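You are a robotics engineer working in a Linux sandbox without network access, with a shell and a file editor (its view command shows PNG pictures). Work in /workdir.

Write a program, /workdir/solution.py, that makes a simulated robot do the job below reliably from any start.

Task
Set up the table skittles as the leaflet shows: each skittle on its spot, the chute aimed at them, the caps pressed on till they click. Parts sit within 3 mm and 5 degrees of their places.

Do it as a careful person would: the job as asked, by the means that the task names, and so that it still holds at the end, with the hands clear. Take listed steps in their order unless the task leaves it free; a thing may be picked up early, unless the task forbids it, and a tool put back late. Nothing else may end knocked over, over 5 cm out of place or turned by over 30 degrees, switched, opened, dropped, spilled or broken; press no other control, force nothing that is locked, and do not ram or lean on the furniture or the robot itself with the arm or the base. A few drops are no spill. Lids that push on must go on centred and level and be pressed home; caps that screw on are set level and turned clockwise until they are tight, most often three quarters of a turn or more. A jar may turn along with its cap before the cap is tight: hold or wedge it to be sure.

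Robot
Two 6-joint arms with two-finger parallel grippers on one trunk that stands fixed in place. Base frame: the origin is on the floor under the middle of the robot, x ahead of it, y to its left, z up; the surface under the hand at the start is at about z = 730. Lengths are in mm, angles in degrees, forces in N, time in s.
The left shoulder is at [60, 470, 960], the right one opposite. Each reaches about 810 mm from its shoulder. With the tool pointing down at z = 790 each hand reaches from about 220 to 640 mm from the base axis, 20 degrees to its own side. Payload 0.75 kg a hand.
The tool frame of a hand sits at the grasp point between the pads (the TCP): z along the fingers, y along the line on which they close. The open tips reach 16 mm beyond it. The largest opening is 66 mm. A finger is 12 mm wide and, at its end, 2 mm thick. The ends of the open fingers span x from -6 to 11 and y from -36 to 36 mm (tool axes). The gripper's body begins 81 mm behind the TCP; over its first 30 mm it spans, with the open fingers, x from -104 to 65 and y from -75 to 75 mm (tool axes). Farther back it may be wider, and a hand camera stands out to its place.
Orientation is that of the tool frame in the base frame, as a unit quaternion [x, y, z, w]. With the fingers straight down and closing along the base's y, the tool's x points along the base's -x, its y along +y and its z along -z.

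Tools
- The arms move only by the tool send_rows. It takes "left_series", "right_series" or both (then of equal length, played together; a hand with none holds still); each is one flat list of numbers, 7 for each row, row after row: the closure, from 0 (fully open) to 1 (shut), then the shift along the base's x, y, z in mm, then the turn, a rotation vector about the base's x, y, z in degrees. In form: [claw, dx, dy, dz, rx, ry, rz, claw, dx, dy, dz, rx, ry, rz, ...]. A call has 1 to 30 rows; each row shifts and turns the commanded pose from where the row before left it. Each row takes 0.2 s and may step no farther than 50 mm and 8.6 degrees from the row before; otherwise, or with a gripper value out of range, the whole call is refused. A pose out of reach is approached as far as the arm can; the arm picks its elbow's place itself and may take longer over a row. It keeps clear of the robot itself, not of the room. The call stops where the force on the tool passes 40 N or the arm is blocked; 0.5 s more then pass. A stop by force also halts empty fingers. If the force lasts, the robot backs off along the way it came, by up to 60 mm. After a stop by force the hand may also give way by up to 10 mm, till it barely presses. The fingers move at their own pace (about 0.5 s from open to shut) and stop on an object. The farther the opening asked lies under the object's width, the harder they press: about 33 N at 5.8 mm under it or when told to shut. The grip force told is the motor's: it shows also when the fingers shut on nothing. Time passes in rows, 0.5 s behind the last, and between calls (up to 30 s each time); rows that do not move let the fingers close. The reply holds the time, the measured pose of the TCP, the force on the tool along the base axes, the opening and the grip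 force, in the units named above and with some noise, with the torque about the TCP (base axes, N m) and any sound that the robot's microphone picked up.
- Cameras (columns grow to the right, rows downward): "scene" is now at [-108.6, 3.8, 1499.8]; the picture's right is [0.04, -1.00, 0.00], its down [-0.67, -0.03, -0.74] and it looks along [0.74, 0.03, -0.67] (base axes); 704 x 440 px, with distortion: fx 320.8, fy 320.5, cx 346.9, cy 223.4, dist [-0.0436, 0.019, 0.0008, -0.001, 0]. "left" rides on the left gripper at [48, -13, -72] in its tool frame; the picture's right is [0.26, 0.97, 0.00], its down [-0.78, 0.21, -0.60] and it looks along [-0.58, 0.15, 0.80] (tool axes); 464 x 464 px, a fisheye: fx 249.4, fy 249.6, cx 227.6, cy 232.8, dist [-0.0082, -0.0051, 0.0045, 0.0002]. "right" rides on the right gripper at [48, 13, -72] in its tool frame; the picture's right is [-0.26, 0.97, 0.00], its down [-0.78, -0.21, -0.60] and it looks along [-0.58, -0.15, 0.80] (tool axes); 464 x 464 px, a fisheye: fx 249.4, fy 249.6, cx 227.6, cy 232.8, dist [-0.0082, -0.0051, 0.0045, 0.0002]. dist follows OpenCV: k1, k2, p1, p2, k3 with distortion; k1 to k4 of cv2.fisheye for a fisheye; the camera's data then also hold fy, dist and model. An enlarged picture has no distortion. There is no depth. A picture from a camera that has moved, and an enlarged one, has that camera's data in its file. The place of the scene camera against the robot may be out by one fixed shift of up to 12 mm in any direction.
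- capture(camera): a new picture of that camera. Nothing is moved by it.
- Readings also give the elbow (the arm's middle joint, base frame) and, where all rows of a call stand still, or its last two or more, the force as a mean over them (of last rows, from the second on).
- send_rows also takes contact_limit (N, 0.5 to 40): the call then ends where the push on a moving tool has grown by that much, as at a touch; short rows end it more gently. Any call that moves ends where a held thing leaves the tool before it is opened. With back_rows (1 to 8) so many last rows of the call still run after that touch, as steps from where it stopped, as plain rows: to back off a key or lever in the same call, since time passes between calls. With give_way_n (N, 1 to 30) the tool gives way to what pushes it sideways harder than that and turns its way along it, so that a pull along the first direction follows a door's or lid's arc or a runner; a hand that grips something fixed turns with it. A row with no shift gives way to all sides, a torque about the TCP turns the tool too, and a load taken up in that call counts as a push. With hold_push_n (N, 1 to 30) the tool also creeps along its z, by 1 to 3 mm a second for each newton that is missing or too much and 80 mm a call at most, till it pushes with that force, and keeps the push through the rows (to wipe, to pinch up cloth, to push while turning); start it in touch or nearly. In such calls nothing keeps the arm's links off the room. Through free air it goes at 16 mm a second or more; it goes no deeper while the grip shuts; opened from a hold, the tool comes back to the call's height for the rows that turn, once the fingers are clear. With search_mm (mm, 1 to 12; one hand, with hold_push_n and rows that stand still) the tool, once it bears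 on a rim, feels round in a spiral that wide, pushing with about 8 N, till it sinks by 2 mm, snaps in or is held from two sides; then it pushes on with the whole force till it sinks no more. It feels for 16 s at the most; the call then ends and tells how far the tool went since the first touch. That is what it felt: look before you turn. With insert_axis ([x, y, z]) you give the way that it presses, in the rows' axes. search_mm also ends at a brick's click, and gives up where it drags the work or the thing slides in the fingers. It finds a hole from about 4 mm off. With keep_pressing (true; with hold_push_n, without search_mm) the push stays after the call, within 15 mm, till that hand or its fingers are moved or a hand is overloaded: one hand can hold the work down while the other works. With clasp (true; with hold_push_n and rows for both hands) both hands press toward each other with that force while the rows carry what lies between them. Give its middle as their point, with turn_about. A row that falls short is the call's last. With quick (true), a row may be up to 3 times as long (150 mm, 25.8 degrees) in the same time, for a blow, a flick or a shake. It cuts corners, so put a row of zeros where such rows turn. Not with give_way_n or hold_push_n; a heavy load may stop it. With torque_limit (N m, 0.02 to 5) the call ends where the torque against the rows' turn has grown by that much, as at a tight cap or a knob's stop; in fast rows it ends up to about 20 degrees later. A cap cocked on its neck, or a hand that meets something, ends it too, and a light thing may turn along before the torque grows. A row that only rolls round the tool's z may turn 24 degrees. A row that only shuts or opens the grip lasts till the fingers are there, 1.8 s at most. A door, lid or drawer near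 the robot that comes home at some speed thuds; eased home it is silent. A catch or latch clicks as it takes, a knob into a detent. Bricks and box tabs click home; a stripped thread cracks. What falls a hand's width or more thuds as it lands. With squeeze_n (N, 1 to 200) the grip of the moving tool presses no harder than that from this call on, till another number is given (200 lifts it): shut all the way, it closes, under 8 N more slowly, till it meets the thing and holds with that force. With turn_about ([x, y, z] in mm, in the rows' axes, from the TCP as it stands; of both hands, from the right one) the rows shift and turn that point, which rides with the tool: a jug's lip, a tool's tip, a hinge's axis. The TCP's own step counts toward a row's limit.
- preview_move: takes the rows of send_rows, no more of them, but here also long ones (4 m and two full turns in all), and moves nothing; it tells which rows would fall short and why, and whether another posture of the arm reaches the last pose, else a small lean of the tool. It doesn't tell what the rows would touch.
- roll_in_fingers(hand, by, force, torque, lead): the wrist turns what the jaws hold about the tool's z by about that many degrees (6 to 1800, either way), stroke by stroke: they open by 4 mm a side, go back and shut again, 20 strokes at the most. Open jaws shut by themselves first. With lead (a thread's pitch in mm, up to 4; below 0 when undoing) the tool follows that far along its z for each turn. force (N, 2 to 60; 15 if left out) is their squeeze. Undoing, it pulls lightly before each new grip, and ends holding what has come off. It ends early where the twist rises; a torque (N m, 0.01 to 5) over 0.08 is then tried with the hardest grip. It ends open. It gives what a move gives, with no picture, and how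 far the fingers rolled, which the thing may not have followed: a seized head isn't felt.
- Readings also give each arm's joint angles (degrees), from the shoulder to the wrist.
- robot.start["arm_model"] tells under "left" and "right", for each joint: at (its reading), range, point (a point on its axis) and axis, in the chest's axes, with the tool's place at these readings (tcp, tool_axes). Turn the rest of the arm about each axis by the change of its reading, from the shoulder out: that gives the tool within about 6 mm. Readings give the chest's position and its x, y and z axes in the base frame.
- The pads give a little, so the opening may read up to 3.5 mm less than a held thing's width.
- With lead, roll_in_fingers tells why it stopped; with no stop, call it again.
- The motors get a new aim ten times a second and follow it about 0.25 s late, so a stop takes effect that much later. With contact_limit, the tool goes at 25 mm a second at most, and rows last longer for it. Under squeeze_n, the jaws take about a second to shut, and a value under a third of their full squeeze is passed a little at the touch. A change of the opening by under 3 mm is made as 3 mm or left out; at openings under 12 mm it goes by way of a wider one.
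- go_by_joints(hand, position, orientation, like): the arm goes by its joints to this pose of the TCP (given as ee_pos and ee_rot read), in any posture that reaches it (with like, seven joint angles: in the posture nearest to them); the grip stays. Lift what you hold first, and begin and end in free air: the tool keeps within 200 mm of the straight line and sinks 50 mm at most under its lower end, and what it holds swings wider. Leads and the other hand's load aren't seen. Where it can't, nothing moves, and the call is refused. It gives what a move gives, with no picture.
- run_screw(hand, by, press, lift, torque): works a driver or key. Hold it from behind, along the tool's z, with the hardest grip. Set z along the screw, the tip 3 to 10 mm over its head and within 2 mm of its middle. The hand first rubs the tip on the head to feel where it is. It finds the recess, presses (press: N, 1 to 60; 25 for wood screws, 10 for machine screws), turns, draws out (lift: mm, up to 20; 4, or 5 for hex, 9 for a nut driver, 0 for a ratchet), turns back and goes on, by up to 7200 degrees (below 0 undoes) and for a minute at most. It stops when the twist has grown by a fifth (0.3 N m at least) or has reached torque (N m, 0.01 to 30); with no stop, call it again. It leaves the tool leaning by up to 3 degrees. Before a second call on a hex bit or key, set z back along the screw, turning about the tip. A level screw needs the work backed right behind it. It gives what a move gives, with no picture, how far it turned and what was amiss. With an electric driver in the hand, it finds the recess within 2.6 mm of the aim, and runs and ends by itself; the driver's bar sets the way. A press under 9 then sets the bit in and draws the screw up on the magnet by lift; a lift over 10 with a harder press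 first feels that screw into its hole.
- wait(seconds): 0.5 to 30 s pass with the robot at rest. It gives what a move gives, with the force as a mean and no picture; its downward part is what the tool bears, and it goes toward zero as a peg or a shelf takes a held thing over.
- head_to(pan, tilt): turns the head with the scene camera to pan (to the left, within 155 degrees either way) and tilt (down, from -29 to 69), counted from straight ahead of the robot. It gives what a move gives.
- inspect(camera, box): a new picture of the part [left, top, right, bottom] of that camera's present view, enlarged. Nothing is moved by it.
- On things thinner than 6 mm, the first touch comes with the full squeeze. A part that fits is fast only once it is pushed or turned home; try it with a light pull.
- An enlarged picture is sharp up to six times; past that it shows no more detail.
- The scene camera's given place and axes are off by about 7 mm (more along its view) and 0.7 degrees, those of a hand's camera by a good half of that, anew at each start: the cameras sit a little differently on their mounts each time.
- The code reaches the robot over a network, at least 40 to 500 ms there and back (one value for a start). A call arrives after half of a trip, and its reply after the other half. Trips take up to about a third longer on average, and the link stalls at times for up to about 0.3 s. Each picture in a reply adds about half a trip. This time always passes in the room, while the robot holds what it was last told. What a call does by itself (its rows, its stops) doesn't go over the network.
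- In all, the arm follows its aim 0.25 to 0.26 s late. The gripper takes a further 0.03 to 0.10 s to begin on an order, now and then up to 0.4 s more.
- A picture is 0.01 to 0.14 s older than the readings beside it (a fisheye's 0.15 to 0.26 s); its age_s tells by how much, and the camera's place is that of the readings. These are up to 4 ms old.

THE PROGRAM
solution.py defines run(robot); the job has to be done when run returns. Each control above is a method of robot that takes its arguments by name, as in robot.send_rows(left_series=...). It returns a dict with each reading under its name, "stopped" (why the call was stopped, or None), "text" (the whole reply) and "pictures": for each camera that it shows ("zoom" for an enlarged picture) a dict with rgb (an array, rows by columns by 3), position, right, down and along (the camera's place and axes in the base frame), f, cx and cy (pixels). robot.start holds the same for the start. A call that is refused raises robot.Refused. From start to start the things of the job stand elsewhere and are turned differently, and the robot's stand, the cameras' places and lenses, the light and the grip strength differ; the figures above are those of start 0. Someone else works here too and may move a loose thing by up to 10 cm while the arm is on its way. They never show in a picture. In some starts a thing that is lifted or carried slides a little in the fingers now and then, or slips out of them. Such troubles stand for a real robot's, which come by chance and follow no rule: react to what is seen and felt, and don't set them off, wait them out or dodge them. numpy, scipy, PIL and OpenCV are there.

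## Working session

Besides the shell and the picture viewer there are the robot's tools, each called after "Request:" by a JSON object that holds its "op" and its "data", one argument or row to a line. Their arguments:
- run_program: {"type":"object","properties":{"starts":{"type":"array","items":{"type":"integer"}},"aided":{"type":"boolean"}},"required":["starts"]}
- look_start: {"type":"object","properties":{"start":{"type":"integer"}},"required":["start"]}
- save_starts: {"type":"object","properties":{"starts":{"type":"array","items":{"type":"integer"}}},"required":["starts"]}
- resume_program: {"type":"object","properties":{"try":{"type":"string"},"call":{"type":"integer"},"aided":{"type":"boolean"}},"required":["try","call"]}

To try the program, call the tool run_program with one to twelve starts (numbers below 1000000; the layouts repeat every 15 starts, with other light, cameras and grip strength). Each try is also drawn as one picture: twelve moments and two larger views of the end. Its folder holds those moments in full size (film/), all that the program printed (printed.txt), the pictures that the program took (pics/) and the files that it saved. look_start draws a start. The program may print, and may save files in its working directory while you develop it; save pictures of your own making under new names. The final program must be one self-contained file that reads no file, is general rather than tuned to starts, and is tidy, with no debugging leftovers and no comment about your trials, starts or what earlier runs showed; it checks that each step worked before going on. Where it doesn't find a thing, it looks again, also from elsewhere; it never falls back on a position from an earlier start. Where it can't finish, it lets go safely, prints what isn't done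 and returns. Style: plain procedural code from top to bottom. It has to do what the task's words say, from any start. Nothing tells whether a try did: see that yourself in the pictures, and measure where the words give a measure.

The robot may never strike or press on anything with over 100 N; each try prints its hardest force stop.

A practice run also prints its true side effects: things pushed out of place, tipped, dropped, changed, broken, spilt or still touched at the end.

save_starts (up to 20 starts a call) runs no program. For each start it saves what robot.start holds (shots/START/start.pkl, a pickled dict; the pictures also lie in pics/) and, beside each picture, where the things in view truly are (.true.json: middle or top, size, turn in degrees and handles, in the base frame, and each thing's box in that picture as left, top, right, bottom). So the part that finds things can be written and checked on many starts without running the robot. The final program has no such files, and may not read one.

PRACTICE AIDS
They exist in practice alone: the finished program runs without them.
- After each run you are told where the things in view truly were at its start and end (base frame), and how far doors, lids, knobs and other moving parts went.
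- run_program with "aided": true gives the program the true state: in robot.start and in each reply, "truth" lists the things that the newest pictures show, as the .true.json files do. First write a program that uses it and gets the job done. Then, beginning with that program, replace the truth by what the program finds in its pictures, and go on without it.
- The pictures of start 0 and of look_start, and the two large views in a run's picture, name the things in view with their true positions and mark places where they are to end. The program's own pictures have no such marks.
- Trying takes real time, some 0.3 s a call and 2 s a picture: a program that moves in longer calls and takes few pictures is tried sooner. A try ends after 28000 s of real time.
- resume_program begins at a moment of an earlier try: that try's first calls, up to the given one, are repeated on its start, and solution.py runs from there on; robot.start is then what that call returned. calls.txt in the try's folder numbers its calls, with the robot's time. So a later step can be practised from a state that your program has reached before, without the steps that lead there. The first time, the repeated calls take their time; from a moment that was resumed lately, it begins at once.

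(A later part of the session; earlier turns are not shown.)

```bash
cd /workdir && sed -n 800,1260p solution.py
```

```text
def new_part(kind, T, slot=None):
    """A known part. It is `hidden` if only a hand's camera has seen it, and `fast` once it has clicked home."""
    return {'kind': kind, 'T': T, 'slot': slot, 'hidden': False, 'fast': False}


def middle_of(part):
    return put(part['T'], KINDS[part['kind']]['shape']['middle'])


def refute(world, part):
    """Forgets a part. It then takes a better fit to find one like it in that place."""
    world['parts'] = [other for other in world['parts'] if other is not part]
    world['refuted'].append((part['kind'], middle_of(part)))


def fallen(part):
    return part['kind'] != 'ball' and lean(part['T']) > 0.3


def propped(kind, T):
    """Whether a part with flat faces lies on none of them."""
    return not KINDS[kind]['round'] and abs(T[2, :3]).max() < np.cos(3 * DEG)


def over_board(world, points, margin=0):
    return (abs(put(inv(world['board']), points)[..., :2]) < BOARD['high'][:2] + margin).all(-1)


def ground_under(world, point):
    return np.array([*point[:2], DECK if over_board(world, point) else TABLE])


def has_colour(view, points, colour):
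    P = put(inv(view['T']), points)
    return in_view(view, P) & (likeness(sample(view['rgb'], pixels(view, P)), colour, view['model'] == 'fisheye') > 0.4)


def cells(points):
    """Groups of points that lie near each other."""
    keys = points[:, 0] // 90 * 100 + points[:, 1] // 90
    return [points[keys == key] for key in np.unique(keys)]


def best_board(view, diamonds, sigmas, turns):
    """The board's best fit, given guesses for the pose of its diamond."""
    fits = []
    for guess in diamonds:
        T = fit(view, DIAMOND, guess, sigmas, [], 10)['T']
        for turn in turns:
            fits.append(fit(view, BOARD, T @ frame(R=rot(2, turn)) @ frame(-SPOTS[0]), sigmas, [], 8))
    return max(fits, key=lambda found: found['count'], default=None)


def search_board(view):
    spots = PLACES + (DECK - TABLE) * UP
    spots = spots[has_colour(view, spots, COLOUR['red'])]
    around = np.mean([has_colour(view, spots + 20 * d, COLOUR['green']) for d in ring(6)], 0)
    guesses = []
    for group in cells(spots[around > 0.4]):
        for yaw in np.arange(0, 90, 4) * DEG:
            poses = frame(group, rot(2, yaw))
            scores = sweep(view, DIAMOND, poses, 3)
            guesses.append((scores.max(), poses[scores.argmax()]))
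    guesses = [T for _, T in sorted(guesses, key=lambda guess: -guess[0])[:2]]
    return best_board(view, guesses, (10, 10, 10, 1, 1, 5), np.arange(4) * np.pi / 2)


def candidates(view, world, kind, rest, places, taken):
    """Poses at which a part of this kind may rest, the likeliest first."""
    shape = KINDS[kind]['shape']
    middles = places + 0.7 * put(rest, shape['middle'])
    free = sample(taken, pixels(view, put(inv(view['T']), middles))) == 0
    places = places[free & has_colour(view, middles, shape['colour'])]
    if KINDS[kind]['round'] and abs(rest[2, 2]) > 0.99:
        yaws = [0]
    else:
        yaws = np.arange(0, np.pi if len(KINDS[kind]['turns']) == 2 else 2 * np.pi, 5 / shape['radius'])
    guesses = []
    for group in cells(places):
        for yaw in yaws:
            poses = frame(group, rot(2, yaw)) @ rest
            scores = sweep(view, shape, poses, 2.2, taken)
            guesses += zip(scores[scores > 0.33], poses[scores > 0.33])
    return [T for _, T in sorted(guesses, key=lambda guess: -guess[0])]


def inner_points(shape, T, scales):
    return put(T, np.vstack([corners.mean(0) + s * (corners - corners.mean(0)) for corners in shape['corners'] for s in scales]))


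def shows_colour(view, shape, T, others):
    """Whether what is in sight of a part at T has the part's colour."""
    to_camera, points = inv(view['T']), inner_points(shape, T, (0.5, 0.75))
    P = put(to_camera, points)
    seen = in_view(view, P) & ~blocked(P, [(other, to_camera @ pose) for other, pose in others], 0.5)
    return has_colour(view, points[seen], shape['colour']).sum() >= 0.25 * seen.sum()


def overlaps(others, shape, T):
    """Whether a part at T would lie inside one of the other bodies."""
    points = inner_points(shape, T, (0.1, 0.35, 0.6, 0.8))
    return any(((put(inv(pose), points) @ planes[:, :3].T + planes[:, 3]).max(1) < 0).any()
               for other, pose in others for planes in other['solids'])


def lies_loose(view, world, shape, T):
    """Whether the table or known things show around the foot of a part at T."""
    seen_at = inv(view['T']) @ T
    P, out = across(outline(shape, seen_at), seen_at)
    uv = pixels(view, P + 4 * out)[np.argsort(put(view['T'], P)[:, 2])]
    uv = uv[sample(silhouettes(view, [(shape, T)]), uv) == 0]
    uv = uv if lean(T) > 0.3 else uv[:len(uv) // 2 + 1]
    known = sample(silhouettes(view, bodies(world)), uv) > 0
    return np.sum(known | (likeness(sample(view['rgb'], uv), COLOUR['table']) > 0.3)) > 0.8 * len(uv)


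def belied(world, part):
    """Whether the scene camera has a clear view of a part's place on or by the board, and does not show it there."""
    found = fit(world['view'], KINDS[part['kind']]['shape'], part['T'], STANDING, bodies(world, part), 6)
    return over_board(world, middle_of(part), 25) and found['sight'] > 0.4 and found['share'] < 0.35


def missing(world, kind):
    return KINDS[kind]['count'] - sum(part['kind'] == kind for part in world['parts'])


def search_parts(view, world, kind, rest, places, screens, least, sigmas):
    """Adds the parts of this kind that rest so at these places and show at least that share of their outline."""
    shape, tried, level = KINDS[kind]['shape'], [], sigmas is STANDING
    nudges = frame(lattice(np.arange(-24.0, 25, 2), [0], [0]))
    for T in candidates(view, world, kind, rest, places, silhouettes(view, [*bodies(world)[1:], *screens])):
        middle, others = put(T, shape['middle']), [*bodies(world), *screens]
        if not missing(world, kind) or len(tried) > 30:
            break
        if any(norm(middle - other) < 0.3 * shape['radius'] + 4 for other in tried) or level and overlaps(others, shape, T):
            continue
        tried.append(middle)
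        found = fit(view, shape, T, sigmas, others if level else others[1:], 6 if level else 14)
        if not KINDS[kind]['round']:
            poses = found['T'] @ nudges
            found = fit(view, shape, poses[sweep(view, shape, poses, 1.5).argmax()], sigmas, others, 5)
        doubts = sum(name == kind and norm(middle - place) < 10 for name, place in world['refuted'])
        doubts += kind == 'pale skittle' and over_board(world, middle)  # the wood's marks may look like one
        if found['share'] < least + 0.12 * doubts - 0.18 * (kind == 'cap') or found['sight'] < 0.35:
            continue
        part = new_part(kind, found['T'])
        if overlaps(others, shape, shifted(part['T'], 3 * UP * (not level))) or not shows_colour(view, shape, part['T'], others):
            continue
        if (not KINDS[kind]['round'] or lies_loose(view, world, shape, part['T'])) and not belied(world, part):
            world['parts'].append(part)


def search_missing(view, world, region, passes, screens=()):
    """Seeks the missing parts, on the table before on the board. A pass is a way to rest, the least share and the sigmas."""
    aboard = over_board(world, region)
    for way, least, sigmas in passes:
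        for places in (region[~aboard], region[aboard] + (DECK - TABLE) * UP):
            known = None
            while known != len(world['parts']) and len(places):
                known = len(world['parts'])
                for kind, about in KINDS.items():
                    if way < len(about['rests']) and missing(world, kind) and (sigmas is STANDING or not about['round']):
                        search_parts(view, world, kind, about['rests'][way], places, screens, least, sigmas)


def search_close(view, world, fingers, middle):
    """Seeks the missing parts around a point with a hand's camera, whose word then counts over the scene camera's."""
    known, refuted = len(world['parts']), world['refuted']
    world['refuted'] = []
    region = PLACES[norm((PLACES - middle)[:, :2]) < 170]
    search_missing(view, world, region, [(way, least, STANDING) for least in (0.9, 0.8) for way in range(4)] + ASLANT, [fingers])
    world['refuted'] = refuted
    for part in world['parts'][known:]:
        part['hidden'] = True


def square(size):
    return np.ones((size, size), np.uint8)


def clutter(view, world):
    """How high unknown things may stand at each place, and where the table's top lies."""
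    rgb = cv2.GaussianBlur(view['rgb'], (0, 0), 1.2)
    table = (likeness(rgb, COLOUR['table']) > 0.3).astype(np.uint8)
    _, labels, sizes, _ = cv2.connectedComponentsWithStats(cv2.erode(table, square(9)))
    widest = (labels == 1 + sizes[1:, 4].argmax()).astype(np.uint8)
    top = cv2.fillConvexPoly(np.zeros_like(table), cv2.convexHull(cv2.findNonZero(widest)), 1)
    known = cv2.dilate(silhouettes(view, bodies(world)), square(9))
    unknown = cv2.morphologyEx((1 - table) * (1 - known), cv2.MORPH_OPEN, square(4))
    unknown = cv2.morphologyEx(unknown, cv2.MORPH_CLOSE, square(5))
    labels = cv2.connectedComponents(unknown)[1]
    white = np.bincount(labels.ravel(), likeness(rgb, COLOUR['white']).ravel() > 0.3)
    paper = ((white > 0.4 * np.bincount(labels.ravel())) & (white > 2000))[labels] * unknown

    feet = pixels(view, put(inv(view['T']), PLACES))
    standing = np.flatnonzero(sample(unknown * top, feet))
    heights = np.zeros(len(PLACES), np.float32)
    for height in range(5, 300, 5):
        heights[standing] = height
        uv = pixels(view, put(inv(view['T']), PLACES[standing] + height * UP))
        standing = standing[sample(unknown, np.maximum(uv, 0)) > 0]
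    heights, leans_back = heights.reshape(ROWS, -1), sample(paper, feet).reshape(ROWS, -1) > 0
    for i in range(1, ROWS):
        heights[i] = np.where(leans_back[i], np.minimum(heights[i], heights[i - 1] + 11), heights[i])
    return heights, sample(top, feet).reshape(ROWS, -1)


# ---------------------------------------------------------------- planning

CELLS = lattice(CORNER[0] - 1 + 2 * np.arange(2 * ROWS), CORNER[1] - 1 + 2 * np.arange(2 * COLUMNS)).reshape(2 * ROWS, -1, 2)
BERTHS = ((2, np.inf), (6, 2.0), (12, 0.7), (22, 0.25))  # what it costs to come this near to a thing
TIPS = np.array([0, -14, 14, -22, 22, -30, 30]) * DEG
YAWS = np.array([-45, -32, -20, 20, 32, 45]) * DEG
RELAY = 3.0
PLINTH = (205, 850)  # how far ahead and how high the robot's own body reaches
WALLS = 660


def cell_of(points):
    index = ((points[..., :2] - CELLS[0, 0]) / 2 + 0.5).astype(int)
    return np.clip(index[..., 0], 0, 2 * ROWS - 1), np.clip(index[..., 1], 0, 2 * COLUMNS - 1)


def raised(heights, things):
    """The height map with these bodies in it."""
    heights = heights.copy()
    for shape, T in things:
        for planes, corners in zip(shape['solids'], shape['corners']):
            rows, columns = cell_of(put(T, corners))
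            patch = np.s_[rows.min():rows.max() + 1, columns.min():columns.max() + 1]
            normals = planes[:, :3] @ T[:3, :3].T
            slant = np.where(abs(normals[:, 2]) < 1e-6, 1e-6, normals[:, 2])
            z = (normals @ T[:3, 3] - planes[:, 3] - CELLS[patch] @ normals[:, :2].T) / slant
            top, bottom = np.where(slant > 0, z, np.inf).min(-1), np.where(slant < 0, z, -np.inf).max(-1)
            heights[patch] = np.maximum(heights[patch], np.where(top > bottom, top, 0))
    return heights


def widened(heights, berth):
    return cv2.dilate(heights, cv2.getStructuringElement(cv2.MORPH_ELLIPSE, (berth + 1, berth + 1)))


def space_of(world, but=None):
    """Height maps of all things, widened by each berth."""
    heights = raised(TABLE + world['clutter'].repeat(2, 0).repeat(2, 1), bodies(world, but))
    heights[CELLS[..., 0] < PLINTH[0]] = PLINTH[1]
    heights[abs(CELLS[..., 1]) > WALLS] = 2 * TABLE
    return [widened(heights, berth) for berth, _ in BERTHS]


def hand_cost(arm, poses, points, space):
    """How awkward these tool poses are; infinite where the hand cannot come straight down to them."""
    q = joints_for(arm, poses)
    able = (leeway(arm, q) > 0.7 * DEG) & reachable(arm, joints_for(arm, shifted(poses, 90 * UP))) & (poses[:, 2, 2] < -0.55)
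    q, T, costs = q[able], poses[able], np.full(len(poses), np.inf)
    tilt, slant = np.arccos(np.minimum(-T[:, 2, 2], 1)), np.arccos(T[:, 2, :3] @ unit(arm['mount'][:3, 3]))
    cost = 0.4 * (tilt / (35 * DEG)) ** 2 + 0.6 * (slant / (60 * DEG)) ** 2
    cost += (np.maximum(50 * DEG - q[:, 2], 0) / (25 * DEG)) ** 2 + 0.8 * np.maximum(3 - leeway(arm, q) / DEG, 0)
    cost += 0.05 * np.maximum(np.maximum(LIMITS[0] - q, q - LIMITS[1])[:, 3:].max(1) / DEG + 12, 0)
    skin = put(T, points)
    cell = cell_of(skin)
    for (berth, price), heights in zip(BERTHS, space):
        headroom = np.minimum(berth, 1.5 + 0.2 * (16 - points[:, 2]))
        cost[(skin[..., 2] - headroom < heights[cell]).any(1)] += price
    costs[able] = cost
    return costs


def opening_for(jaws, style):
    return {'plain': jaws['opening'], 'narrow': min(jaws['width'] + 10, 66), 'crosswise': 66}[style]


def options(arm, kind, T, holds, space, skews=np.zeros((1, 3)), style='plain'):
    """For each grip on a part at T, the least cost and the tool pose that has it.

    A grip may be askew by one of the rotation vectors `skews`; the part then comes into line with the closing fingers.
    """
    about = KINDS[kind]
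    poses = T @ about['turns'][:, None] @ holds
    pivots, turns = frame((poses @ PINCH)[..., :3, 3]), frame(R=Rotation.from_rotvec(skews).as_matrix())
    poses = (pivots @ turns[:, None, None] @ inv(pivots) @ poses).reshape(-1, len(holds), 4, 4)
    costs = np.full(poses.shape[:2], np.inf)
    space = [raised(space[0], [(about['shape'], T)]), *space[1:]]
    for i, jaws in enumerate(about['jaws']):
        slope = np.tile(abs((T @ about['turns'])[:, 2, 1 + i]), len(skews))[:, None] + np.zeros(len(holds))
        fitting = (slope < (0.3 if about['round'] else 0.6)) & [jaws_for(kind, hold) is jaws for hold in holds]
        costs[fitting] = hand_cost(arm, poses[fitting], hand_points(opening_for(jaws, style)), space) + 3 * slope[fitting]
    costs += np.repeat(0.6 * skews.any(1) + (norm(skews) / (30 * DEG)) ** 2, len(about['turns']))[:, None]
    return costs.min(0), poses[costs.argmin(0), np.arange(len(holds))]


def grip_prices(kind):
    """Grips far from a part's handle cost more, and so do those that hide a skittle from the camera."""
    about = KINDS[kind]
    points = put(about['grips'], [(PAD, 0, 8)])[:, 0]
    best, span = about['handle']
    return ((points[:, 0] - best) / span) ** 2 + 0.6 * (points[:, 2] < about['shape']['high'][2] - 45) * about['round']


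def stations(world, kind, rests, space):
    """Poses on bare, level ground at which a part can be set down: most between the arms, some before each."""
    about, found = KINDS[kind], []
    places = lattice(np.arange(250.0, 640, 15), np.arange(-405.0, 406, 15), [TABLE])
    places += np.outer(over_board(world, places), (DECK - TABLE) * UP)
    between = np.maximum(*[norm(places - shoulder(hand)) for hand in SIDE])
    before = [norm(places - (380, 300 * side, TABLE)) for side in SIDE.values()]
    hollows = -widened(-space[0] * (CELLS[..., 0] > 235) * world['top'].repeat(2, 0).repeat(2, 1), 16)
    for rest in rests:
        corners = put(rest, np.vstack(about['shape']['corners']))
        low, high = corners.min(0), corners.max(0)
        footprint = lattice(*[np.linspace(low[i], high[i], 2 + int((high[i] - low[i]) / 12)) for i in (0, 1)], [0])
        upright = rest[2, 2] > 0.99
        yaws = np.arange(0, 2 * np.pi / (len(about['turns']) if upright else 1) - 0.01, 30 * DEG)
        for yaw in yaws:
            poses = frame(places, rot(2, yaw))
            cell = cell_of(put(poses, footprint))
            free = ((space[3][cell] < places[:, 2:] + 1) & (hollows[cell] > places[:, 2:] - 1)).all(1)
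            free &= upright | (places[:, 2] == TABLE)
            for distances in [between] * 7 + before * 2 if len(yaws) == 1 else [between] * 2 + before:
                if free.any():
                    best = np.where(free, distances, np.inf).argmin()
                    found.append(poses[best] @ rest)
                    free &= norm(places - places[best]) > 60
    return found


def plan(arms, world, part, target, space, style='plain'):
    """The cheapest way to bring a part to the target, or to any station if that is None.

    Gives its cost and its first leg: the arm, the tool pose at which it grips, the grip, and where it sets the part.
    A grip in the 'narrow' style needs less room, and one that lies 'crosswise' to the part reaches farther.
    """
    kind = part['kind']
    about = KINDS[kind]
    prices = grip_prices(kind) + world['variety'] * np.random.random(len(about['grips']))
    tips = TIPS if lean(part['T']) < 0.1 and not about['round'] else [0]
    skews = np.outer(YAWS, UP) if style == 'crosswise' else np.outer(tips, part['T'][:3, 0])
    starts = [options(arm, kind, part['T'], about['grips'], space, skews, style) for arm in arms.values()]
    if kind == 'ball':
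        starts = [(0 * prices + costs.min(), poses[[costs.argmin()] * len(prices)]) for costs, poses in starts]
    first = np.concatenate([costs + prices for costs, _ in starts])
    if not np.isfinite(first).any():
        return np.inf, None

    def costs_at(T):
        return np.concatenate([options(arm, kind, T, about['grips'], space)[0] for arm in arms.values()])

    stops, costs, to_go = [], np.zeros((0, len(first))), np.zeros(0)
    if target is not None:
        stops, costs, to_go = [target], costs_at(target)[None], np.zeros(1)
    if target is None or not (first + costs).min() <= first.min() + costs.min() + RELAY:
        rests = about['rests'] if fallen(part) else about['rests'][:1]
        spare = stations(world, kind, rests, space)
        stops, costs = stops + spare, np.vstack([costs, *map(costs_at, spare)])
        to_go = np.r_[to_go, np.full(len(spare), 0 if target is None else np.inf)]
        for _ in range(4):
            arrival = (costs + to_go[:, None]).min(0, initial=np.inf)
            to_go = np.minimum(to_go, RELAY + (costs + np.tile(prices, 2) + arrival).min(1))
    totals = first + costs + to_go[:, None]
    if not np.isfinite(totals).any():
        return np.inf, None
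    stop, grip = np.unravel_index(totals.argmin(), totals.shape)
    side, grip = divmod(grip, len(prices))
    arm, hold = list(arms.values())[side], about['grips'][grip]
    end = options(arm, kind, stops[stop], hold[None], space)[1][0]
    return totals.min(), {'arm': arm, 'start': starts[side][1][grip], 'hold': hold, 'to': end @ inv(hold),
                          'opening': opening_for(jaws_for(kind, hold), style), 'arrives': target is not None and stop == 0}


def wanted_for(world, slot):
    """The loose parts that may move next for a slot, each with its target: the slot, or None to get it out of the way.

    What has fallen comes first, before more parts are set up round it.
    """
    target, shape = world['board'] @ slot['T'], KINDS[slot['kind']]['shape']
    loose = sorted((part for part in world['parts'] if not part['slot']), key=lambda part: norm(middle_of(part) - target[:3, 3]))
    in_the_way = [part for part in loose if overlaps([(shape, target)], KINDS[part['kind']]['shape'], part['T'])
                  or fallen(part) and over_board(world, middle_of(part))]
    if in_the_way:
        return [(part, target if len(in_the_way) == 1 and part['kind'] == slot['kind'] else None) for part in in_the_way]
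    fitting = [part for part in loose if part['kind'] == slot['kind']]
    return [(part, target) for part in list(filter(fallen, fitting)) or fitting]


def choose(arms, world, wanted, style):
    """The part to move next, its first leg and its target. That may be a neighbour that hems a wanted part in."""
    best = (np.inf, None, None, None)
    wanted = [(part, None if style == 'crosswise' else target) for part, target in wanted]
    for part, target in wanted:
        cost, leg = plan(arms, world, part, target, space_of(world, part), style)
        best = min(best, (cost, part, leg, target), key=lambda choice: choice[0])
        if best[0] < 1.5 + RELAY:
            return best[1:]
    for part, target in wanted[:2]:
        middle, room = middle_of(part), KINDS[part['kind']]['shape']['radius'] + 110
        near = sorted((other for other in world['parts'] if other is not part and norm(middle_of(other) - middle) < room
                       and not (other['slot'] and other['slot']['entry'])), key=lambda other: norm(middle_of(other) - middle))
        elsewhere = {**world, 'top': world['top'] * (norm(PLACES - middle) > room + 30).reshape(ROWS, -1)}
        for group in [[other] for other in near[:3]] + [near[:count + 1] for count in range(1, len(near))]:
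            cost = RELAY * sum(1 + 3 * bool(other['slot']) for other in group)
            if cost + RELAY < best[0]:
                cleared = {**world, 'parts': [rest for rest in world['parts'] if all(rest is not other for other in group)]}
                cost += plan(arms, cleared, part, target, space_of(cleared, part), style)[0]
                for other in group if cost < best[0] else []:
                    extra, leg = plan(arms, elsewhere, other, None, space_of(world, other))
                    best = min(best, (cost + extra, other, leg, None), key=lambda choice: choice[0])
    return best[1:]


def moving_points(arm):
    points = hand_points(66 * (1 - arm['claw']))
    if arm['load']:
        points = np.vstack([points, put(arm['load']['held'], KINDS[arm['load']['kind']]['shape']['edges'][:, :3])])
    return points


def route(arm, T, space):
    """Joint angles from where the arm is, up and over all things to above T, and how high above T they end."""
    points, A = moving_points(arm), tool_pose(arm, arm['goal'])
    heights = [max(TABLE + 120 - put(end, points)[:, 2].min(), least) for end, least in ((A, 0), (T, 15))]
    up, down = column(arm, A, heights[0]), column(arm, T, heights[1])
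    halfway = tool_pose(arm, (up[-1] + down[-1]) / 2)
    inward, best = unit((shoulder(arm['hand']) - halfway[:3, 3]) * [1, 1, 0]), (-np.inf, [])
    for higher, nearer in sorted(lattice([0, 40, 80, 140], [0, 50, 110]), key=sum):
        via = joints_for(arm, shifted(halfway, higher * UP + nearer * inward))
        if reachable(arm, via):
            skin = put(tool_pose(arm, np.vstack([np.linspace(up[-1], via, 16), np.linspace(via, down[-1], 16)])), points)
            cell = cell_of(skin)
            merit = sum(min((skin[..., 2] - layer[cell]).min(), 20) for layer in space[1:])
            best = max(best, (merit, [via]), key=lambda choice: choice[0])
    return up[1:] + best[1], heights[1]


def low_route(arm, T, space):
    """A route for a load, if there is one, that keeps close to the ground and so rather goes round things than over them."""
    points, ends = moving_points(arm), (arm['goal'], joints_for(arm, T))
    strides = norm(np.diff(put(tool_pose(arm, np.linspace(*ends, 9)), points), axis=0)).max(1)
    line = tool_pose(arm, np.linspace(*ends, 4 + int(strides.sum() / 12)))
    aside = np.outer(np.sin(np.linspace(0, np.pi, len(line))), unit(np.cross(UP, (line[-1] - line[0])[:3, 3])))
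    best = (np.inf, None)
    for bulge in np.linspace(-1, 1, 11) * min(norm((line[-1] - line[0])[:2, 3]) / 2, 160):
        skin = put(shifted(line, bulge * aside), points)
        tops = (space[3][cell_of(skin)] + 22 - skin[..., 2]).max(1) + line[:, 2, 3]
        tops[[0, -1]] = np.maximum(tops[[0, -1]], line[[0, -1], 2, 3] + (0, 15))
        lifts = minimum_filter1d(maximum_filter1d(tops, 9), 7) - line[:, 2, 3]
        poses = shifted(line, bulge * aside + np.outer(lifts, UP))
        q, path = joints_for(arm, poses), (poses @ arm['load']['held'])[:, :3, 3]
        if reachable(arm, q).all() and abs(np.diff(q, axis=0)).max() < 45 * DEG:
            exposure = norm(np.diff(path, axis=0)) @ (path[1:, 2] - TABLE + 10)
            choice = (exposure, (column(arm, line[0], lifts[0])[1:] + list(q[1:-1]), lifts[-1]))
            best = min(best, choice, key=lambda choice: choice[0])
    return best[1]


def travel(robot, arm, T, space):
    approach, height = arm['load'] and low_route(arm, T, space) or route(arm, T, space)
    lower(robot, arm, T, height, approach, 0.8)


# ---------------------------------------------------------------- surveying and calibrating
```

```bash
cd /workdir && sed -n 1260,1580p solution.py
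```

```text
# ---------------------------------------------------------------- surveying and calibrating

def scene_view(robot, world):
    view = mosaic(*[view_of(robot.inspect(camera='scene', box=box)['pictures']['zoom'], world['gains'])
                    for box in world['boxes']])
    return {**view, 'T': world['level'] @ view['T']}


def levelled(board):
    return frame((*board[:2, 3], DECK), rot(2, heading(board)))


def new_world(robot):
    """Turns the head to the table and finds the board, whose top then serves as the level."""
    for tilt in (48, 44, 52):
        robot.head_to(pan=0, tilt=tilt)
        view = view_of(robot.capture(camera='scene')['pictures']['scene'])
        uv = pixels(view, put(inv(view['T']), [(200, 540, TABLE), (200, -600, TABLE), (840, 0, TABLE + 70)]))
        (left, bottom), (right, _), (_, top) = np.clip(uv, 0, np.array(view['rgb'].shape[1::-1]) - 1).astype(int).tolist()
        middle = (left + right) // 2
        plinth = pixels(view, put(inv(view['T']), lattice(range(100, 181, 10), range(-300, 301, 10), [PLINTH[1]])))
        world = {'boxes': ([left, top, middle + 4, bottom], [middle - 4, top, right, bottom]),
                 'gains': balance(sample(view['rgb'], plinth), (0.01, 0, 0)),
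                 'level': np.eye(4), 'parts': [], 'refuted': [], 'tries': [], 'lost': None, 'variety': 0.0}
        found = search_board(scene_view(robot, world))
        if found and found['share'] > 0.6:
            return {**world, 'board': levelled(found['T']), 'level': levelled(found['T']) @ inv(found['T'])}
    raise Trouble('the board was not found')


def settled(world, kind, T):
    """The resting pose that is nearest to a fitted one."""
    if propped(kind, T):
        return T
    about = KINDS[kind]
    middle = put(T, about['shape']['middle'])
    alike = T @ about['turns']
    nearness = alike[:, 2, :3] @ np.array(about['rests'])[:, 2, :3].T
    turn, way = np.unravel_index(nearness.argmax(), nearness.shape)
    T, rest = alike[turn], about['rests'][way]
    axis = 0 if abs(rest[2, 0]) < 0.5 else 2
    yaw = np.arctan2(T[1, axis], T[0, axis]) - np.arctan2(rest[1, axis], rest[0, axis])
    return frame(ground_under(world, middle), rot(2, yaw)) @ rest


def astray(kind, A, B):
    """How far a part's marks at the pose A lie to the side of those at B, and how far above."""
    gaps = put(A, KINDS[kind]['marks']) - put(B, KINDS[kind]['marks'])
    return norm(gaps[:, :2]).max(), gaps[:, 2].max()


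def occupant(world, slot):
    return next((part for part in world['parts'] if part['slot'] is slot), None)


def seats(world, kind):
    """The slots whose pins or rings centre a part of this kind, each with the poses that it can have there."""
    turns = KINDS[kind]['turns'][:1 if KINDS[kind]['round'] else 2]
    slots = [slot for slot in SLOTS if slot['kind'] == kind and 'skittle' not in kind]
    return [(slot, world['board'] @ slot['T'] @ turn) for slot in slots for turn in turns]


def search_seats(view, world):
    """Adds the missing parts that sit in their slots."""
    for kind, about in KINDS.items():
        for slot, T in seats(world, kind):
            if id(slot) in world['tries'] and missing(world, kind) and not occupant(world, slot):
                found = fit(view, about['shape'], T, (1, 1, 0.5, 0.3, 0.3, 1), bodies(world), 3)
                if (found['share'] > 0.72 and astray(kind, found['T'], T)[0] < 2.6
                        and shows_colour(view, about['shape'], T, bodies(world))):
                    world['parts'].append(new_part(kind, found['T'], slot))


def survey(robot, world):
    """Follows the board and the known parts in the scene camera, and seeks the others."""
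    view = world['view'] = scene_view(robot, world)
    found = fit(view, BOARD, world['board'], STANDING, bodies(world)[1:], 8)
    if found['share'] < 0.62:
        found = max(found, search_board(view) or found, key=lambda choice: choice['share'])
    board = levelled(found['T'])
    for part in world['parts']:
        if over_board(world, middle_of(part)):
            part['T'] = board @ inv(world['board']) @ part['T']
    world['board'], kept = board, []
    for part in world['parts']:
        found = fit(view, KINDS[part['kind']]['shape'], part['T'], STANDING, bodies(world, part), 5)
        stays = part['slot'] and found['share'] > 0.4 and astray(part['kind'], found['T'], part['T'])[0] < 3
        if stays or found['sight'] < 0.3 or part['fast'] or part['hidden'] and not belied(world, part):
            kept.append(part)
        elif found['share'] > 0.65 and not any(astray(part['kind'], found['T'], T)[0] < 3 and abs(T - found['T'])[2, 3] < 3
                                               for _, T in seats(world, part['kind'])):
            part.update(T=settled(world, part['kind'], found['T']), slot=None)
            kept.append(part)
    world['parts'] = kept
    search_seats(view, world)
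    search_missing(view, world, PLACES, [(0, 0.88, STANDING), *[(way, 0.74, STANDING) for way in range(4)], *ASLANT])
    world['clutter'], world['top'] = clutter(view, world)


def viewpoints(arm, world, space, aim, scatter, sight=UP):
    """Tool poses well clear of all things, from which the hand's camera sees about this point in the direction `sight`."""
    rng, count = np.random.default_rng(len(world['tries'])), 3000
    azimuth, tilt, roll = rng.uniform((-np.pi, 0, -np.pi), (np.pi, 0.75, np.pi), (count, 3)).T
    R = rot(2, azimuth) @ rot(1, tilt) @ DOWN @ rot(2, roll)
    back = arm['mount'][:3, 3] + np.outer(rng.uniform(220, 420, count), arm['mount'][:3, :3] @ sight)
    poses = frame(aim + rng.uniform(-1, 1, (count, 1)) * scatter - (R @ back[..., None])[..., 0], R)
    q, p = joints_for(arm, poses), poses[:, :3, 3]
    poses = poses[reachable(arm, q) & (q[:, 1] > -12 * DEG) & (q[:, 2] > 45 * DEG) & (q[:, 4] > 25 * DEG) & (abs(q[:, 5]) < 160 * DEG)
                  & (p[:, 2] > TABLE + 155) & (p[:, 2] < TABLE + 240) & (p[:, 0] > 240) & (abs(p[:, 1]) < 400)]
    skin = put(poses, hand_points(66)[::3])
    return poses[(skin[..., 2] - 40 > widened(space[3], 36)[cell_of(skin)]).all(1)]


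def sight_board(view, world, fingers, wide):
    """The board as a hand's camera sees it. A wide search turns the camera about till the diamond fits."""
    guess, sigmas = world['board'], (10, 10, 10, 3, 3, 3)
    if wide:
        swings = np.arange(-15, 15, 0.6) * DEG
        turns = Rotation.from_rotvec(lattice(swings, swings, np.arange(-9, 10, 3) * DEG)).as_matrix()
        poses = view['T'] @ frame(R=turns) @ inv(view['T']) @ guess @ frame(SPOTS[0])
        guess = best_board(view, [poses[sweep(view, DIAMOND, poses, 3).argmax()]], sigmas, [0])['T']
    others = [(shape, guess @ inv(world['board']) @ T) for shape, T in bodies(world)[1:]]
    return fit(view, BOARD, guess, sigmas, [*others, fingers], 12, view['T'][:3, 3])


def fit_arm(arm, sightings, board):
    """Sets the errors of the arm's foot, joints and tool so that all sightings show the board in one place."""
    sigmas = np.r_[15, 15, 4, np.array([0.7, 0.7, 1.5, 4, 4, 4, 4, 4, 4]) * DEG, 1.5, 1.5, 1.5, np.full(3, 0.7 * DEG)]
    centre = frame(board[:3, 3])

    def errors(x):
        arm.update(base=centre @ twist((x * sigmas)[:6]) @ inv(centre), offsets=(x * sigmas)[6:12], tool=twist((x * sigmas)[12:]))
        return np.concatenate([x] + [weight @ untwist(inv(tool_pose(arm, q) @ arm['mount'] @ seen) @ board)
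                                     for q, seen, weight in sightings])

    errors(least_squares(errors, np.zeros(18), loss='soft_l1', f_scale=2.5).x)


def calibrate(robot, arm, world):
    """Looks at the board from poses that differ in all joints, to learn where the hand truly is."""
    space, sightings, visited = space_of(world), [], [arm['q']]
    while len(sightings) < 10 and len(visited) < 18:
        wide = len(sightings) < 3
        aim, scatter = put(world['board'], SPOTS[0] * wide), world['board'][:3, 0] * 170 * (not wide)
        poses = viewpoints(arm, world, space, aim, scatter)
        gaps = norm((joints_for(arm, poses)[:, None] - visited) * [2, 2, 1.5, 1, 1, 0.5]).min(1)
        travel(robot, arm, poses[gaps.argmax() if sightings else norm(poses[:, :3, 3] - aim).argmin()], space)
        view, fingers = look(robot, arm)
        visited.append(arm['q'])
        see_fingers(view, arm)
        found = sight_board(view, world, fingers, wide)
        if found['share'] > 0.55 and found['count'] > 70:
            seen = inv(view['T']) @ found['T']
            doubt = np.linalg.inv(found['info']) + spread((0.6, 0.6, 0.6, 0.15, 0.15, 0.15), inv(seen))
            sightings.append((arm['q'], seen, np.linalg.cholesky(np.linalg.inv(doubt)).T))
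            fit_arm(arm, sightings, world['board'])
    if len(sightings) < 6:
        raise Trouble(f"the {arm['hand']} hand's camera does not find the board")


def park(robot, arm, world):
    """Takes the arm out of the scene camera's way."""
    q = backward(arm['hand'], PARKING[arm['hand']])
    if abs(arm['goal'] - q).max() > 6 * DEG:
        glide(robot, arm, [*route(arm, tool_pose(arm, q), space_of(world))[0], q])
        anchor(robot, arm)


def look_around(robot, arms, world, kind):
    """Seeks the parts that the scene camera misses with the hands' cameras, which look past the finger tips."""
    sight = unit(np.array([0, -0.45, 1]))
    for hand, arm in arms.items():
        space = space_of(world)
        for aim in lattice([330, 500, 670], SIDE[hand] * np.array([60, 250, 440]), [TABLE]):
            poses = viewpoints(arm, world, space, aim, np.zeros(3), sight)
            if len(poses) and missing(world, kind):
                travel(robot, arm, poses[((poses @ arm['mount'])[:, 2, :3] @ sight).argmin()], space)
                view, fingers = look(robot, arm)
                search_close(view, world, fingers, aim)
        park(robot, arm, world)


# ---------------------------------------------------------------- picking and placing

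SPIRAL = np.array([np.sqrt(i) * rot(2, 2.4 * i)[0] for i in (0, *range(10))])
BEARING = 5.0  # the upward force, in N, that tells of a touch
STROKE = 20.0  # the joints come to rest alike only after a way down this long


def clearance(arm, kind, T, tool):
    """How far the tool must rise for its finger tips to be above a part at T."""
    return put(T, np.vstack(KINDS[kind]['shape']['corners']))[:, 2].max() - put(tool, moving_points(arm))[:, 2].min() + 3


def see_load(view, fingers, arm):
    """Measures how the held part sits in the fingers: as it was gripped, unless the picture tells of a slide."""
    load, tool = arm['load'], fingers[1]
    if arm['opening'] < 6:
        raise Trouble(f"the {load['kind']} has slipped out of the fingers")
    shape, to_camera = KINDS[load['kind']]['shape'], inv(view['T']) @ tool

    def follow(held, doubt):
        pinch = inv(held) @ PINCH
        prior = spread(doubt * np.array([1, 0.5, 1, 1.2, 1.2, 0.8]), pinch)
        if 'skittle' in load['kind']:  # its head follows the closing fingers while its foot stays
            prior = prior / 4 + spread((0.3, 0.3, 0.3, 2, 2, 2), frame(R=pinch[:3, :3]))
        found = track(view, shape, to_camera @ held, prior, [(fingers[0], to_camera)], 5)
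        change = untwist(inv(to_camera @ held) @ found['T'])
        return {**found, 'T': inv(to_camera) @ found['T'], 'surprise': change @ np.linalg.solve(prior, change)}

    found = follow(load['gripped'], load['doubt'])
    slid = load['doubt'] > 1 or found['surprise'] > 12
    if found['surprise'] > 12:
        found = follow(found['T'], 3)
    if found['share'] < (0.5 if load['kind'] == 'cap' else 0.85):
        slides = lattice(np.arange(-15, 16, 1.5), [0], np.arange(-6, 16, 1.5))
        guesses, hidden = [], silhouettes(view, [fingers])
        for angle in [0] if load['kind'] == 'ball' else np.arange(-39, 40, 3) * DEG:
            poses = PINCH @ frame(slides, rot(1, angle)) @ inv(PINCH) @ load['gripped']
            scores = sweep(view, shape, tool @ poses, 1, hidden)
            guesses.append((scores.max(), poses[scores.argmax()]))
        other = follow(max(guesses, key=lambda guess: guess[0])[1], 3)
        if other['share'] > found['share'] + 0.14 and other['count'] > 1.15 * found['count']:
            found, slid = other, True
    load['seen'] = found['share'] > 0.4
    if load['seen']:
        load.update(held=found['T'], doubt=1, gripped=found['T'] if slid else load['gripped'])


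def load_pose(arm):
    return tool_pose(arm, arm['q']) @ arm['load']['held']


def holding(arm, to, height):
    """The tool pose at which the held part is this high above the pose `to`."""
    return shifted(to, height * UP) @ inv(arm['load']['held'])


def load_astray(arm, to):
    return astray(arm['load']['kind'], load_pose(arm), to)


def below_load(arm, to):
    """The pose `to`, shifted sideways to lie right under the held part."""
    return shifted(to, (load_pose(arm) - to)[:3, 3] * [1, 1, 0])


def still_fits(arm, to, space):
    """Whether the hand can bring its load to the pose `to`, however that has slid in the fingers."""
    load = arm['load']
    slide = untwist(inv(PINCH) @ load['held'] @ load['hold'] @ PINCH)
    if norm(slide[:3]) < 4 and norm(slide[3:]) < 5 * DEG and reachable(arm, joints_for(arm, holding(arm, to, -3))):
        return load['seen']
    return load['seen'] and np.isfinite(hand_cost(arm, holding(arm, to, 2)[None], hand_points(load['jaws']['opening']), space)[0])


def rivals(world, part):
    """Other poses of a loose part that look much like its own from afar."""
    about, T = KINDS[part['kind']], part['T']
    if part['kind'] == 'cap' and not part['slot']:
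        poses = frame(ground_under(world, middle_of(part)), rot(2, np.arange(0, 360, 20) * DEG))
        return [poses[0] @ about['rests'][0], *poses @ about['rests'][1]]
    if about['round']:
        return list(shifted(T, 4 * ring(6)))
    return list(T @ frame(lattice(np.arange(-105.0, 106, 14), [0], [0])))


def sight_part(view, world, part, T, others, reach):
    """A part's pose as a hand's camera sees it, if that is about T."""
    kind, shape = part['kind'], KINDS[part['kind']]['shape']
    sigmas = PROPPED if propped(kind, T) else (5, 5, 0.7, 0.3, 0.3, 3)
    found = fit(view, shape, T, sigmas, others, reach)
    fits = [fit(view, shape, guess, sigmas, others, 4 if 'skittle' in kind else reach) for guess in rivals(world, {**part, 'T': T})]
    best = max([found, *fits], key=lambda other: other['share'] - 0.04 * (other is not found) - (other['sight'] < 0.5 * found['sight']))
    if best['share'] < 0.62 or not shows_colour(view, shape, best['T'], others):
        refute(world, part)
        search_close(view, world, others[-1], middle_of(part))
        raise Trouble(f'the {kind} is not where it was seen')
    if norm((best['T'] - T)[:3, 3]) > 14 or best['T'][:3, 2] @ T[:3, 2] < np.cos(15 * DEG):
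        part.update(T=settled(world, kind, best['T']), hidden=True)
        raise Trouble(f'the {kind} lies otherwise than it seemed')
    return best['T']


def home_in(robot, arm, world, part, start, opening):
    """Brings the open fingers to just over a part, steering by the hand's camera.

    Gives the part's pose as this hand sees it, and how high above the tool pose for it the hand is.
    """
    T, grip, arm['claw'] = part['T'], inv(part['T']) @ start, 1 - opening / 66
    clear = clearance(arm, part['kind'], T, start) + 3
    travel(robot, arm, shifted(start, (clear + 22) * UP), space_of(world))
    for reach in (11, 5):
        view, fingers = look(robot, arm)
        T = sight_part(view, world, part, T, [*bodies(world, part), fingers], reach)
        if reach == 11:
            lower(robot, arm, shifted(T @ grip, clear * UP), STROKE)
    for _ in range(4):
        if norm((tool_pose(arm, arm['q']) - T @ grip)[:2, 3]) < 3:
            break
        lower(robot, arm, shifted(T @ grip, clear * UP), STROKE)
    return T, clear


def pick(robot, world, part, leg):
    """Grips a part and lifts it."""
    arm, kind, jaws = leg['arm'], part['kind'], jaws_for(part['kind'], leg['hold'])
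    T, clear = home_in(robot, arm, world, part, leg['start'], leg['opening'])
    tool = T @ inv(part['T']) @ leg['start']
    for attempt in range(5):
        lower(robot, arm, tool, STROKE if attempt else clear, learn=0.4)
        miss = (tool_pose(arm, arm['q']) - tool)[:3, 3]
        if miss[2] > 4 and arm['force'][2] > 2 * BEARING:
            raise Trouble(f'the fingers do not get round the {kind}')
        if norm(miss * [1, 1, 0.8]) < 1.8 + 0.3 * attempt:
            break
    part.update(hidden=False, slot=None)
    world['refuted'] = [(name, place) for name, place in world['refuted'] if norm(place - middle_of(part)) > 10]
    set_fingers(robot, arm, 0)
    if not jaws['width'] - 9 < arm['opening'] < jaws['width'] + 6:
        raise Trouble(f'the grip missed the {kind}')
```

```bash
cd /workdir && sed -n 1580,1880p solution.py
```

```text
        raise Trouble(f'the grip missed the {kind}')
    miss = untwist(inv(tool_pose(arm, arm['q']) @ PINCH) @ tool @ PINCH) * [1, 0, 1, 0, 1, 0]
    held = PINCH @ twist(miss) @ inv(PINCH) @ inv(leg['hold'])
    doubt = 3 if abs(tool[2, 1]) > 0.2 or fallen(part) or propped(kind, T) else 1
    arm['load'] = {'kind': kind, 'jaws': jaws, 'hold': leg['hold'], 'held': held, 'gripped': held, 'doubt': doubt,
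                   'origin': tool @ inv(leg['hold'])}
    rise(robot, arm, 20)
    see_load(*look(robot, arm), arm)


def poise(robot, arm, to, height):
    """Brings the held part to rest this high above `to`, coming down anew till it is right over that."""
    for attempt in range(7):
        lower(robot, arm, holding(arm, to, height), STROKE)
        side, above = load_astray(arm, to)
        if max(side, abs(above - height) / 2) < 0.75 + 0.15 * attempt:
            break


def sink(robot, arm, to, height):
    """Lets the held part on down to this height above `to`, or till it bears on something."""
    for extra in (0, 2, 4, 6):
        T = holding(arm, to, height - extra)
        lower(robot, arm, T, max((tool_pose(arm, arm['goal']) - T)[2, 3], 0), learn=0)
        if load_astray(arm, to)[1] < height + 1.5 or arm['force'][2] > BEARING:
            break


def see_place(robot, arm, world, part, to):
    """Looks at the held part and at the board; gives the pose `to` on the board as this hand must aim at it."""
    view, fingers = look(robot, arm)
    see_load(view, fingers, arm)
    others = [*bodies(world, part)[1:], fingers, (KINDS[part['kind']]['shape'], load_pose(arm))]
    found = fit(view, BOARD, world['board'], (4, 4, 1.5, 0.5, 0.5, 1), others, 8, to[:3, 3])
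    if found['share'] < 0.45 and found['sight'] > 0.03:
        raise Trouble('the board is not where it was seen')
    return found['T'] @ inv(world['board']) @ to


def line_up(robot, arm, world, part, to, aim, height, offset=np.zeros(3)):
    """Poises the held part over its slot till the camera shows it there."""
    for attempt in range(4):
        poise(robot, arm, shifted(aim, offset), height)
        aim = see_place(robot, arm, world, part, to)
        if load_astray(arm, shifted(aim, offset))[0] < 1.0 + 0.25 * attempt:
            break
    return aim


def stand(robot, arm, world, part, to, aim):
    """Sets the held part on its spot."""
    for attempt in range(5):
        aim = line_up(robot, arm, world, part, to, aim, 3)
        sink(robot, arm, aim, 0)
        if load_astray(arm, aim)[0] < 1.05 + 0.15 * attempt:
            break
    return aim


def thread(robot, arm, world, part, to, aim, entry):
    """Lowers the held part on its pins. Where it stands on their tips, it tries beside that, in a spiral."""
    for offset in SPIRAL * (0.5 if part['kind'] == 'cap' else 1.2):
        aim = line_up(robot, arm, world, part, to, aim, entry + 3.5, offset)
        sink(robot, arm, shifted(aim, offset), entry - 8)
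        aim = see_place(robot, arm, world, part, to)
        above, stalls = load_astray(arm, aim)[1], 0
        while above < entry - 4.5:
            if part['kind'] == 'cap' or above < 2.2 + 0.5 * stalls:
                return aim
            if stalls > 2:
                raise Trouble(f"the {part['kind']} jams on its pins")
            sink(robot, arm, aim if stalls % 2 else below_load(arm, aim), max(above - 16, -0.5))
            aim = see_place(robot, arm, world, part, to)
            stalls += load_astray(arm, aim)[1] > above - 2.5
            above = load_astray(arm, aim)[1]
    raise Trouble(f"the {part['kind']} does not find its pins")


def press_home(robot, arm, T):
    """Presses a cap at T with the tips of the shut fingers, harder step by step, till it snaps."""
    R = tool_pose(arm, arm['goal'])[:3, :3]
    tip = (PAD + np.clip(-20 * R[2, 0], -4, 4), 0, 16)
    tool = frame(put(T, KINDS['cap']['shape']['high'] * UP), R) @ inv(frame(tip))
    set_fingers(robot, arm, 0)
    arm['load'] = {'kind': 'cap', 'held': inv(tool) @ T}
    try:
        poise(robot, arm, T, 7)
        sink(robot, arm, T, 0)
        T, idle, push = below_load(arm, T), arm['force'], np.zeros(3)
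        for force in np.arange(6, 50, 3.5):
            if arm['snapped'] or arm['force'][2] > 34:
                break
            push = np.r_[push[:2] + 0.3 * (arm['force'] - idle)[:2], -force]
            bear(robot, arm, holding(arm, T, load_astray(arm, T)[1] - 1.5), push)
        bear(robot, arm, holding(arm, T, load_astray(arm, T)[1]), np.zeros(3))
    finally:
        arm['load'] = None
    rise(robot, arm, 25)
    if not arm['snapped']:
        raise Trouble('the cap does not click')


def press_again(robot, arms, world, part):
    """Returns to a cap that sits on its pin but has not clicked."""
    space, holds = space_of(world, part), KINDS['cap']['grips']
    arm = arms[min(arms, key=lambda hand: norm(middle_of(part) - shoulder(hand)))]
    costs, poses = options(arm, 'cap', part['T'], holds, space)
    start = poses[(costs + 3 * poses[:, 2, 2] + world['variety'] * np.random.random(len(holds))).argmin()]
    press_home(robot, arm, home_in(robot, arm, world, part, start, 32)[0])


def release(robot, arm, to):
    kind = arm['load']['kind']
    set_fingers(robot, arm, arm['load']['jaws']['opening'])
    arm['load'] = None
    rise(robot, arm, clearance(arm, kind, to, tool_pose(arm, arm['goal'])) + 10)


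def set_down(robot, arm, part, to, space):
    """Sets the held part down on bare ground, which rights it if it has swung too far in the fingers."""
    travel(robot, arm, holding(arm, to, 25), space)
    see_load(*look(robot, arm), arm)
    if not still_fits(arm, to, space):
        arm['load']['held'] = inv(arm['load']['hold'])
    try:
        lower(robot, arm, holding(arm, to, 7), STROKE)
        sink(robot, arm, to, 0)
    finally:
        part['T'] = below_load(arm, to)
        release(robot, arm, to)


def put_in(robot, arm, world, part, to, slot, space):
    """Sets the held part in its slot, lets go and checks how it sits."""
    kind, entry = part['kind'], slot['entry']
    fits = still_fits(arm, to, space)
    if fits:
        travel(robot, arm, holding(arm, to, entry + 30), space)
        aim = see_place(robot, arm, world, part, to)
    if not fits or not still_fits(arm, aim, space):
        raise Trouble(f'the {kind} has slid in the fingers')
    lower(robot, arm, holding(arm, aim, entry + 10), STROKE)
    aim = thread(robot, arm, world, part, to, aim, entry) if entry else stand(robot, arm, world, part, to, aim)
    part['T'] = to
    release(robot, arm, aim)
    view, fingers = look(robot, arm)
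    shape, shift = KINDS[kind]['shape'], aim @ inv(to)
    others = [(other, shift @ T) for other, T in bodies(world, part)] + [fingers]
    board = fit(view, BOARD, others[0][1], (3, 3, 1.5, 0.5, 0.5, 1), [*others[1:], (shape, aim)], 5, aim[:3, 3])['T']
    found = fit(view, shape, board @ inv(world['board']) @ to, (3, 3, 0.2, 0.2, 0.2, 2), [(BOARD, board), *others[1:]], 5)
    part['T'] = world['board'] @ inv(board) @ found['T']
    if found['share'] < (0.73 if entry else 0.5) or astray(kind, part['T'], to)[0] > (2.6 if entry else 1.6 + 0.3 * world['variety']):
        part['hidden'] = kind != 'cap' and found['share'] > 0.5
        raise Trouble(f'the {kind} does not sit in its place')
    part['slot'] = slot
    if kind == 'cap' and not arm['snapped']:
        press_home(robot, arm, found['T'])


def move(robot, arms, world, part, leg, target, slot):
    """Brings a part to its slot, in several legs if need be, or out of the way if there is no target."""
    space = space_of(world, part)
    for _ in range(6):
        arm = leg['arm']
        pick(robot, world, part, leg)
        if leg['arrives']:
            return put_in(robot, arm, world, part, leg['to'], slot, space)
        set_down(robot, arm, part, leg['to'], space)
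        leg = None if target is None else plan(arms, world, part, target, space)[1]
        if not leg:
            return
        if leg['arm'] is not arm:
            park(robot, arm, world)


def put_aside(robot, arm, world, part):
    """Sets a part that the hand still holds down on bare ground, or else back where it was taken."""
    kind, space, load = part['kind'], space_of(world, part), arm['load']
    rise(robot, arm, 50)
    see_load(*look(robot, arm), arm)
    spare = stations(world, kind, KINDS[kind]['rests'], space)
    for hold in (inv(load['held']), load['hold']):
        ends = [options(arm, kind, T, hold[None], space) for T in spare]
        prices = [cost[0] + 3 * (lean(T) > 0.1) for (cost, _), T in zip(ends, spare)]
        if np.isfinite(prices).any():
            load['held'] = inv(hold)
            return set_down(robot, arm, part, ends[np.argmin(prices)][1][0] @ inv(hold), space)
    set_down(robot, arm, part, load['origin'], space)


def let_go(robot, arm):
    arm['load'] = None
    if arm['claw'] == 1 and arm['opening'] > 6:
        set_fingers(robot, arm, min(arm['opening'] + 16, 66))


# ---------------------------------------------------------------- the job

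TRIES = 16  # for each slot; a search with the hands' cameras counts as two more


def attempt(step, robot, *arguments):
    """Runs a step, and tells whether it worked."""
    try:
        step(robot, *arguments)
    except (Trouble, robot.Refused, ValueError) as trouble:
        print(trouble)
        return False
    return True


def open_slots(world):
    """The slots not yet done, in the leaflet's order: the near rail before the far one, else the far slots first.

    A slot that has been begun stays first while skittles are taken away for its sake.
    """
    def order(slot):
        place = (world['board'] @ slot['T'])[:3, 3]
        rank = place[0] if slot['kind'] == 'rail' else -min(norm(place - shoulder(hand)) for hand in SIDE)
        return min(slot['step'], 5), [id(slot)] != world['tries'][-1:], slot['step'], rank

    def done(slot):
        return occupant(world, slot) and (slot['kind'] != 'cap' or occupant(world, slot)['fast'])

    return sorted((slot for slot in SLOTS if not done(slot)), key=order)


def fill(robot, arms, world, slot):
    """One try at a slot."""
    if occupant(world, slot):
        return press_again(robot, arms, world, occupant(world, slot))
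    if world['lost'] and missing(world, world['lost']) or not wanted_for(world, slot):
        world['tries'] += [id(slot)] * 2
        look_around(robot, arms, world, world['lost'] or slot['kind'])
    wanted, world['lost'] = wanted_for(world, slot), None
    if not wanted:
        world['refuted'] = []
        raise Trouble(f"no {slot['kind']} is to be seen")
    for style in ('plain', 'narrow', 'crosswise'):
        world['taken'], leg, target = choose(arms, world, wanted, style)
        if leg:
            return move(robot, arms, world, world['taken'], leg, target, slot)
    for part, _ in wanted:
        refute(world, part)
    raise Trouble(f"no {wanted[0][0]['kind']} is within reach")


def clear_hands(robot, arms, world):
    """Whatever has gone wrong, the hands end empty and out of the way."""
    for arm in arms.values():
        for _ in range(3):
            if arm['load'] and arm['opening'] > 6 and not arm['snapped']:
                attempt(put_aside, robot, arm, world, world['taken'])
        attempt(let_go, robot, arm)
        if not attempt(park, robot, arm, world) and not attempt(park, robot, arm, world):
            attempt(anchor, robot, arm)


def work(robot, arms, world):
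    """Fills the slots one after the other, with a new survey before each try."""
    tries, slots = world['tries'], open_slots(world)
    while slots and tries.count(id(slots[0])) < TRIES:
        slot = slots[0]
        world.update(variety=min(0.5 * tries.count(id(slot)), 1.5), taken=occupant(world, slot))
        tries.append(id(slot))
        for arm in arms.values():
            arm['snapped'] = False
        attempt(fill, robot, arms, world, slot)
        clear_hands(robot, arms, world)
        if slot['kind'] == 'cap' and world['taken'] and any(arm['snapped'] for arm in arms.values()):
            world['taken'].update(T=world['board'] @ slot['T'], slot=slot, fast=True)
        survey(robot, world)
        if world['taken'] and all(part is not world['taken'] for part in world['parts']):
            world['lost'] = world['taken']['kind']
        slots = open_slots(world)
    print('not done: ' + ', '.join(slot['kind'] for slot in slots) if slots else 'the skittles are set up')


def run(robot):
    arms = {hand: new_arm(robot.start, hand) for hand in SIDE}
    try:
        for arm in arms.values():
            anchor(robot, arm)
        world = new_world(robot)
    except (Trouble, robot.Refused) as trouble:
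        return print(f'nothing is set up: {trouble}')
    survey(robot, world)
    for arm in arms.values():
        for _ in range(3):
            board = world['board']
            calibrated = attempt(calibrate, robot, arm, world)
            clear_hands(robot, arms, world)
            survey(robot, world)
            if calibrated and norm(put(board, RAIL_PINS) - put(world['board'], RAIL_PINS)).max() < 2.5:
                break
        else:
            return print(f"nothing is set up: the {arm['hand']} hand's true place is not known")
    work(robot, arms, world)
```

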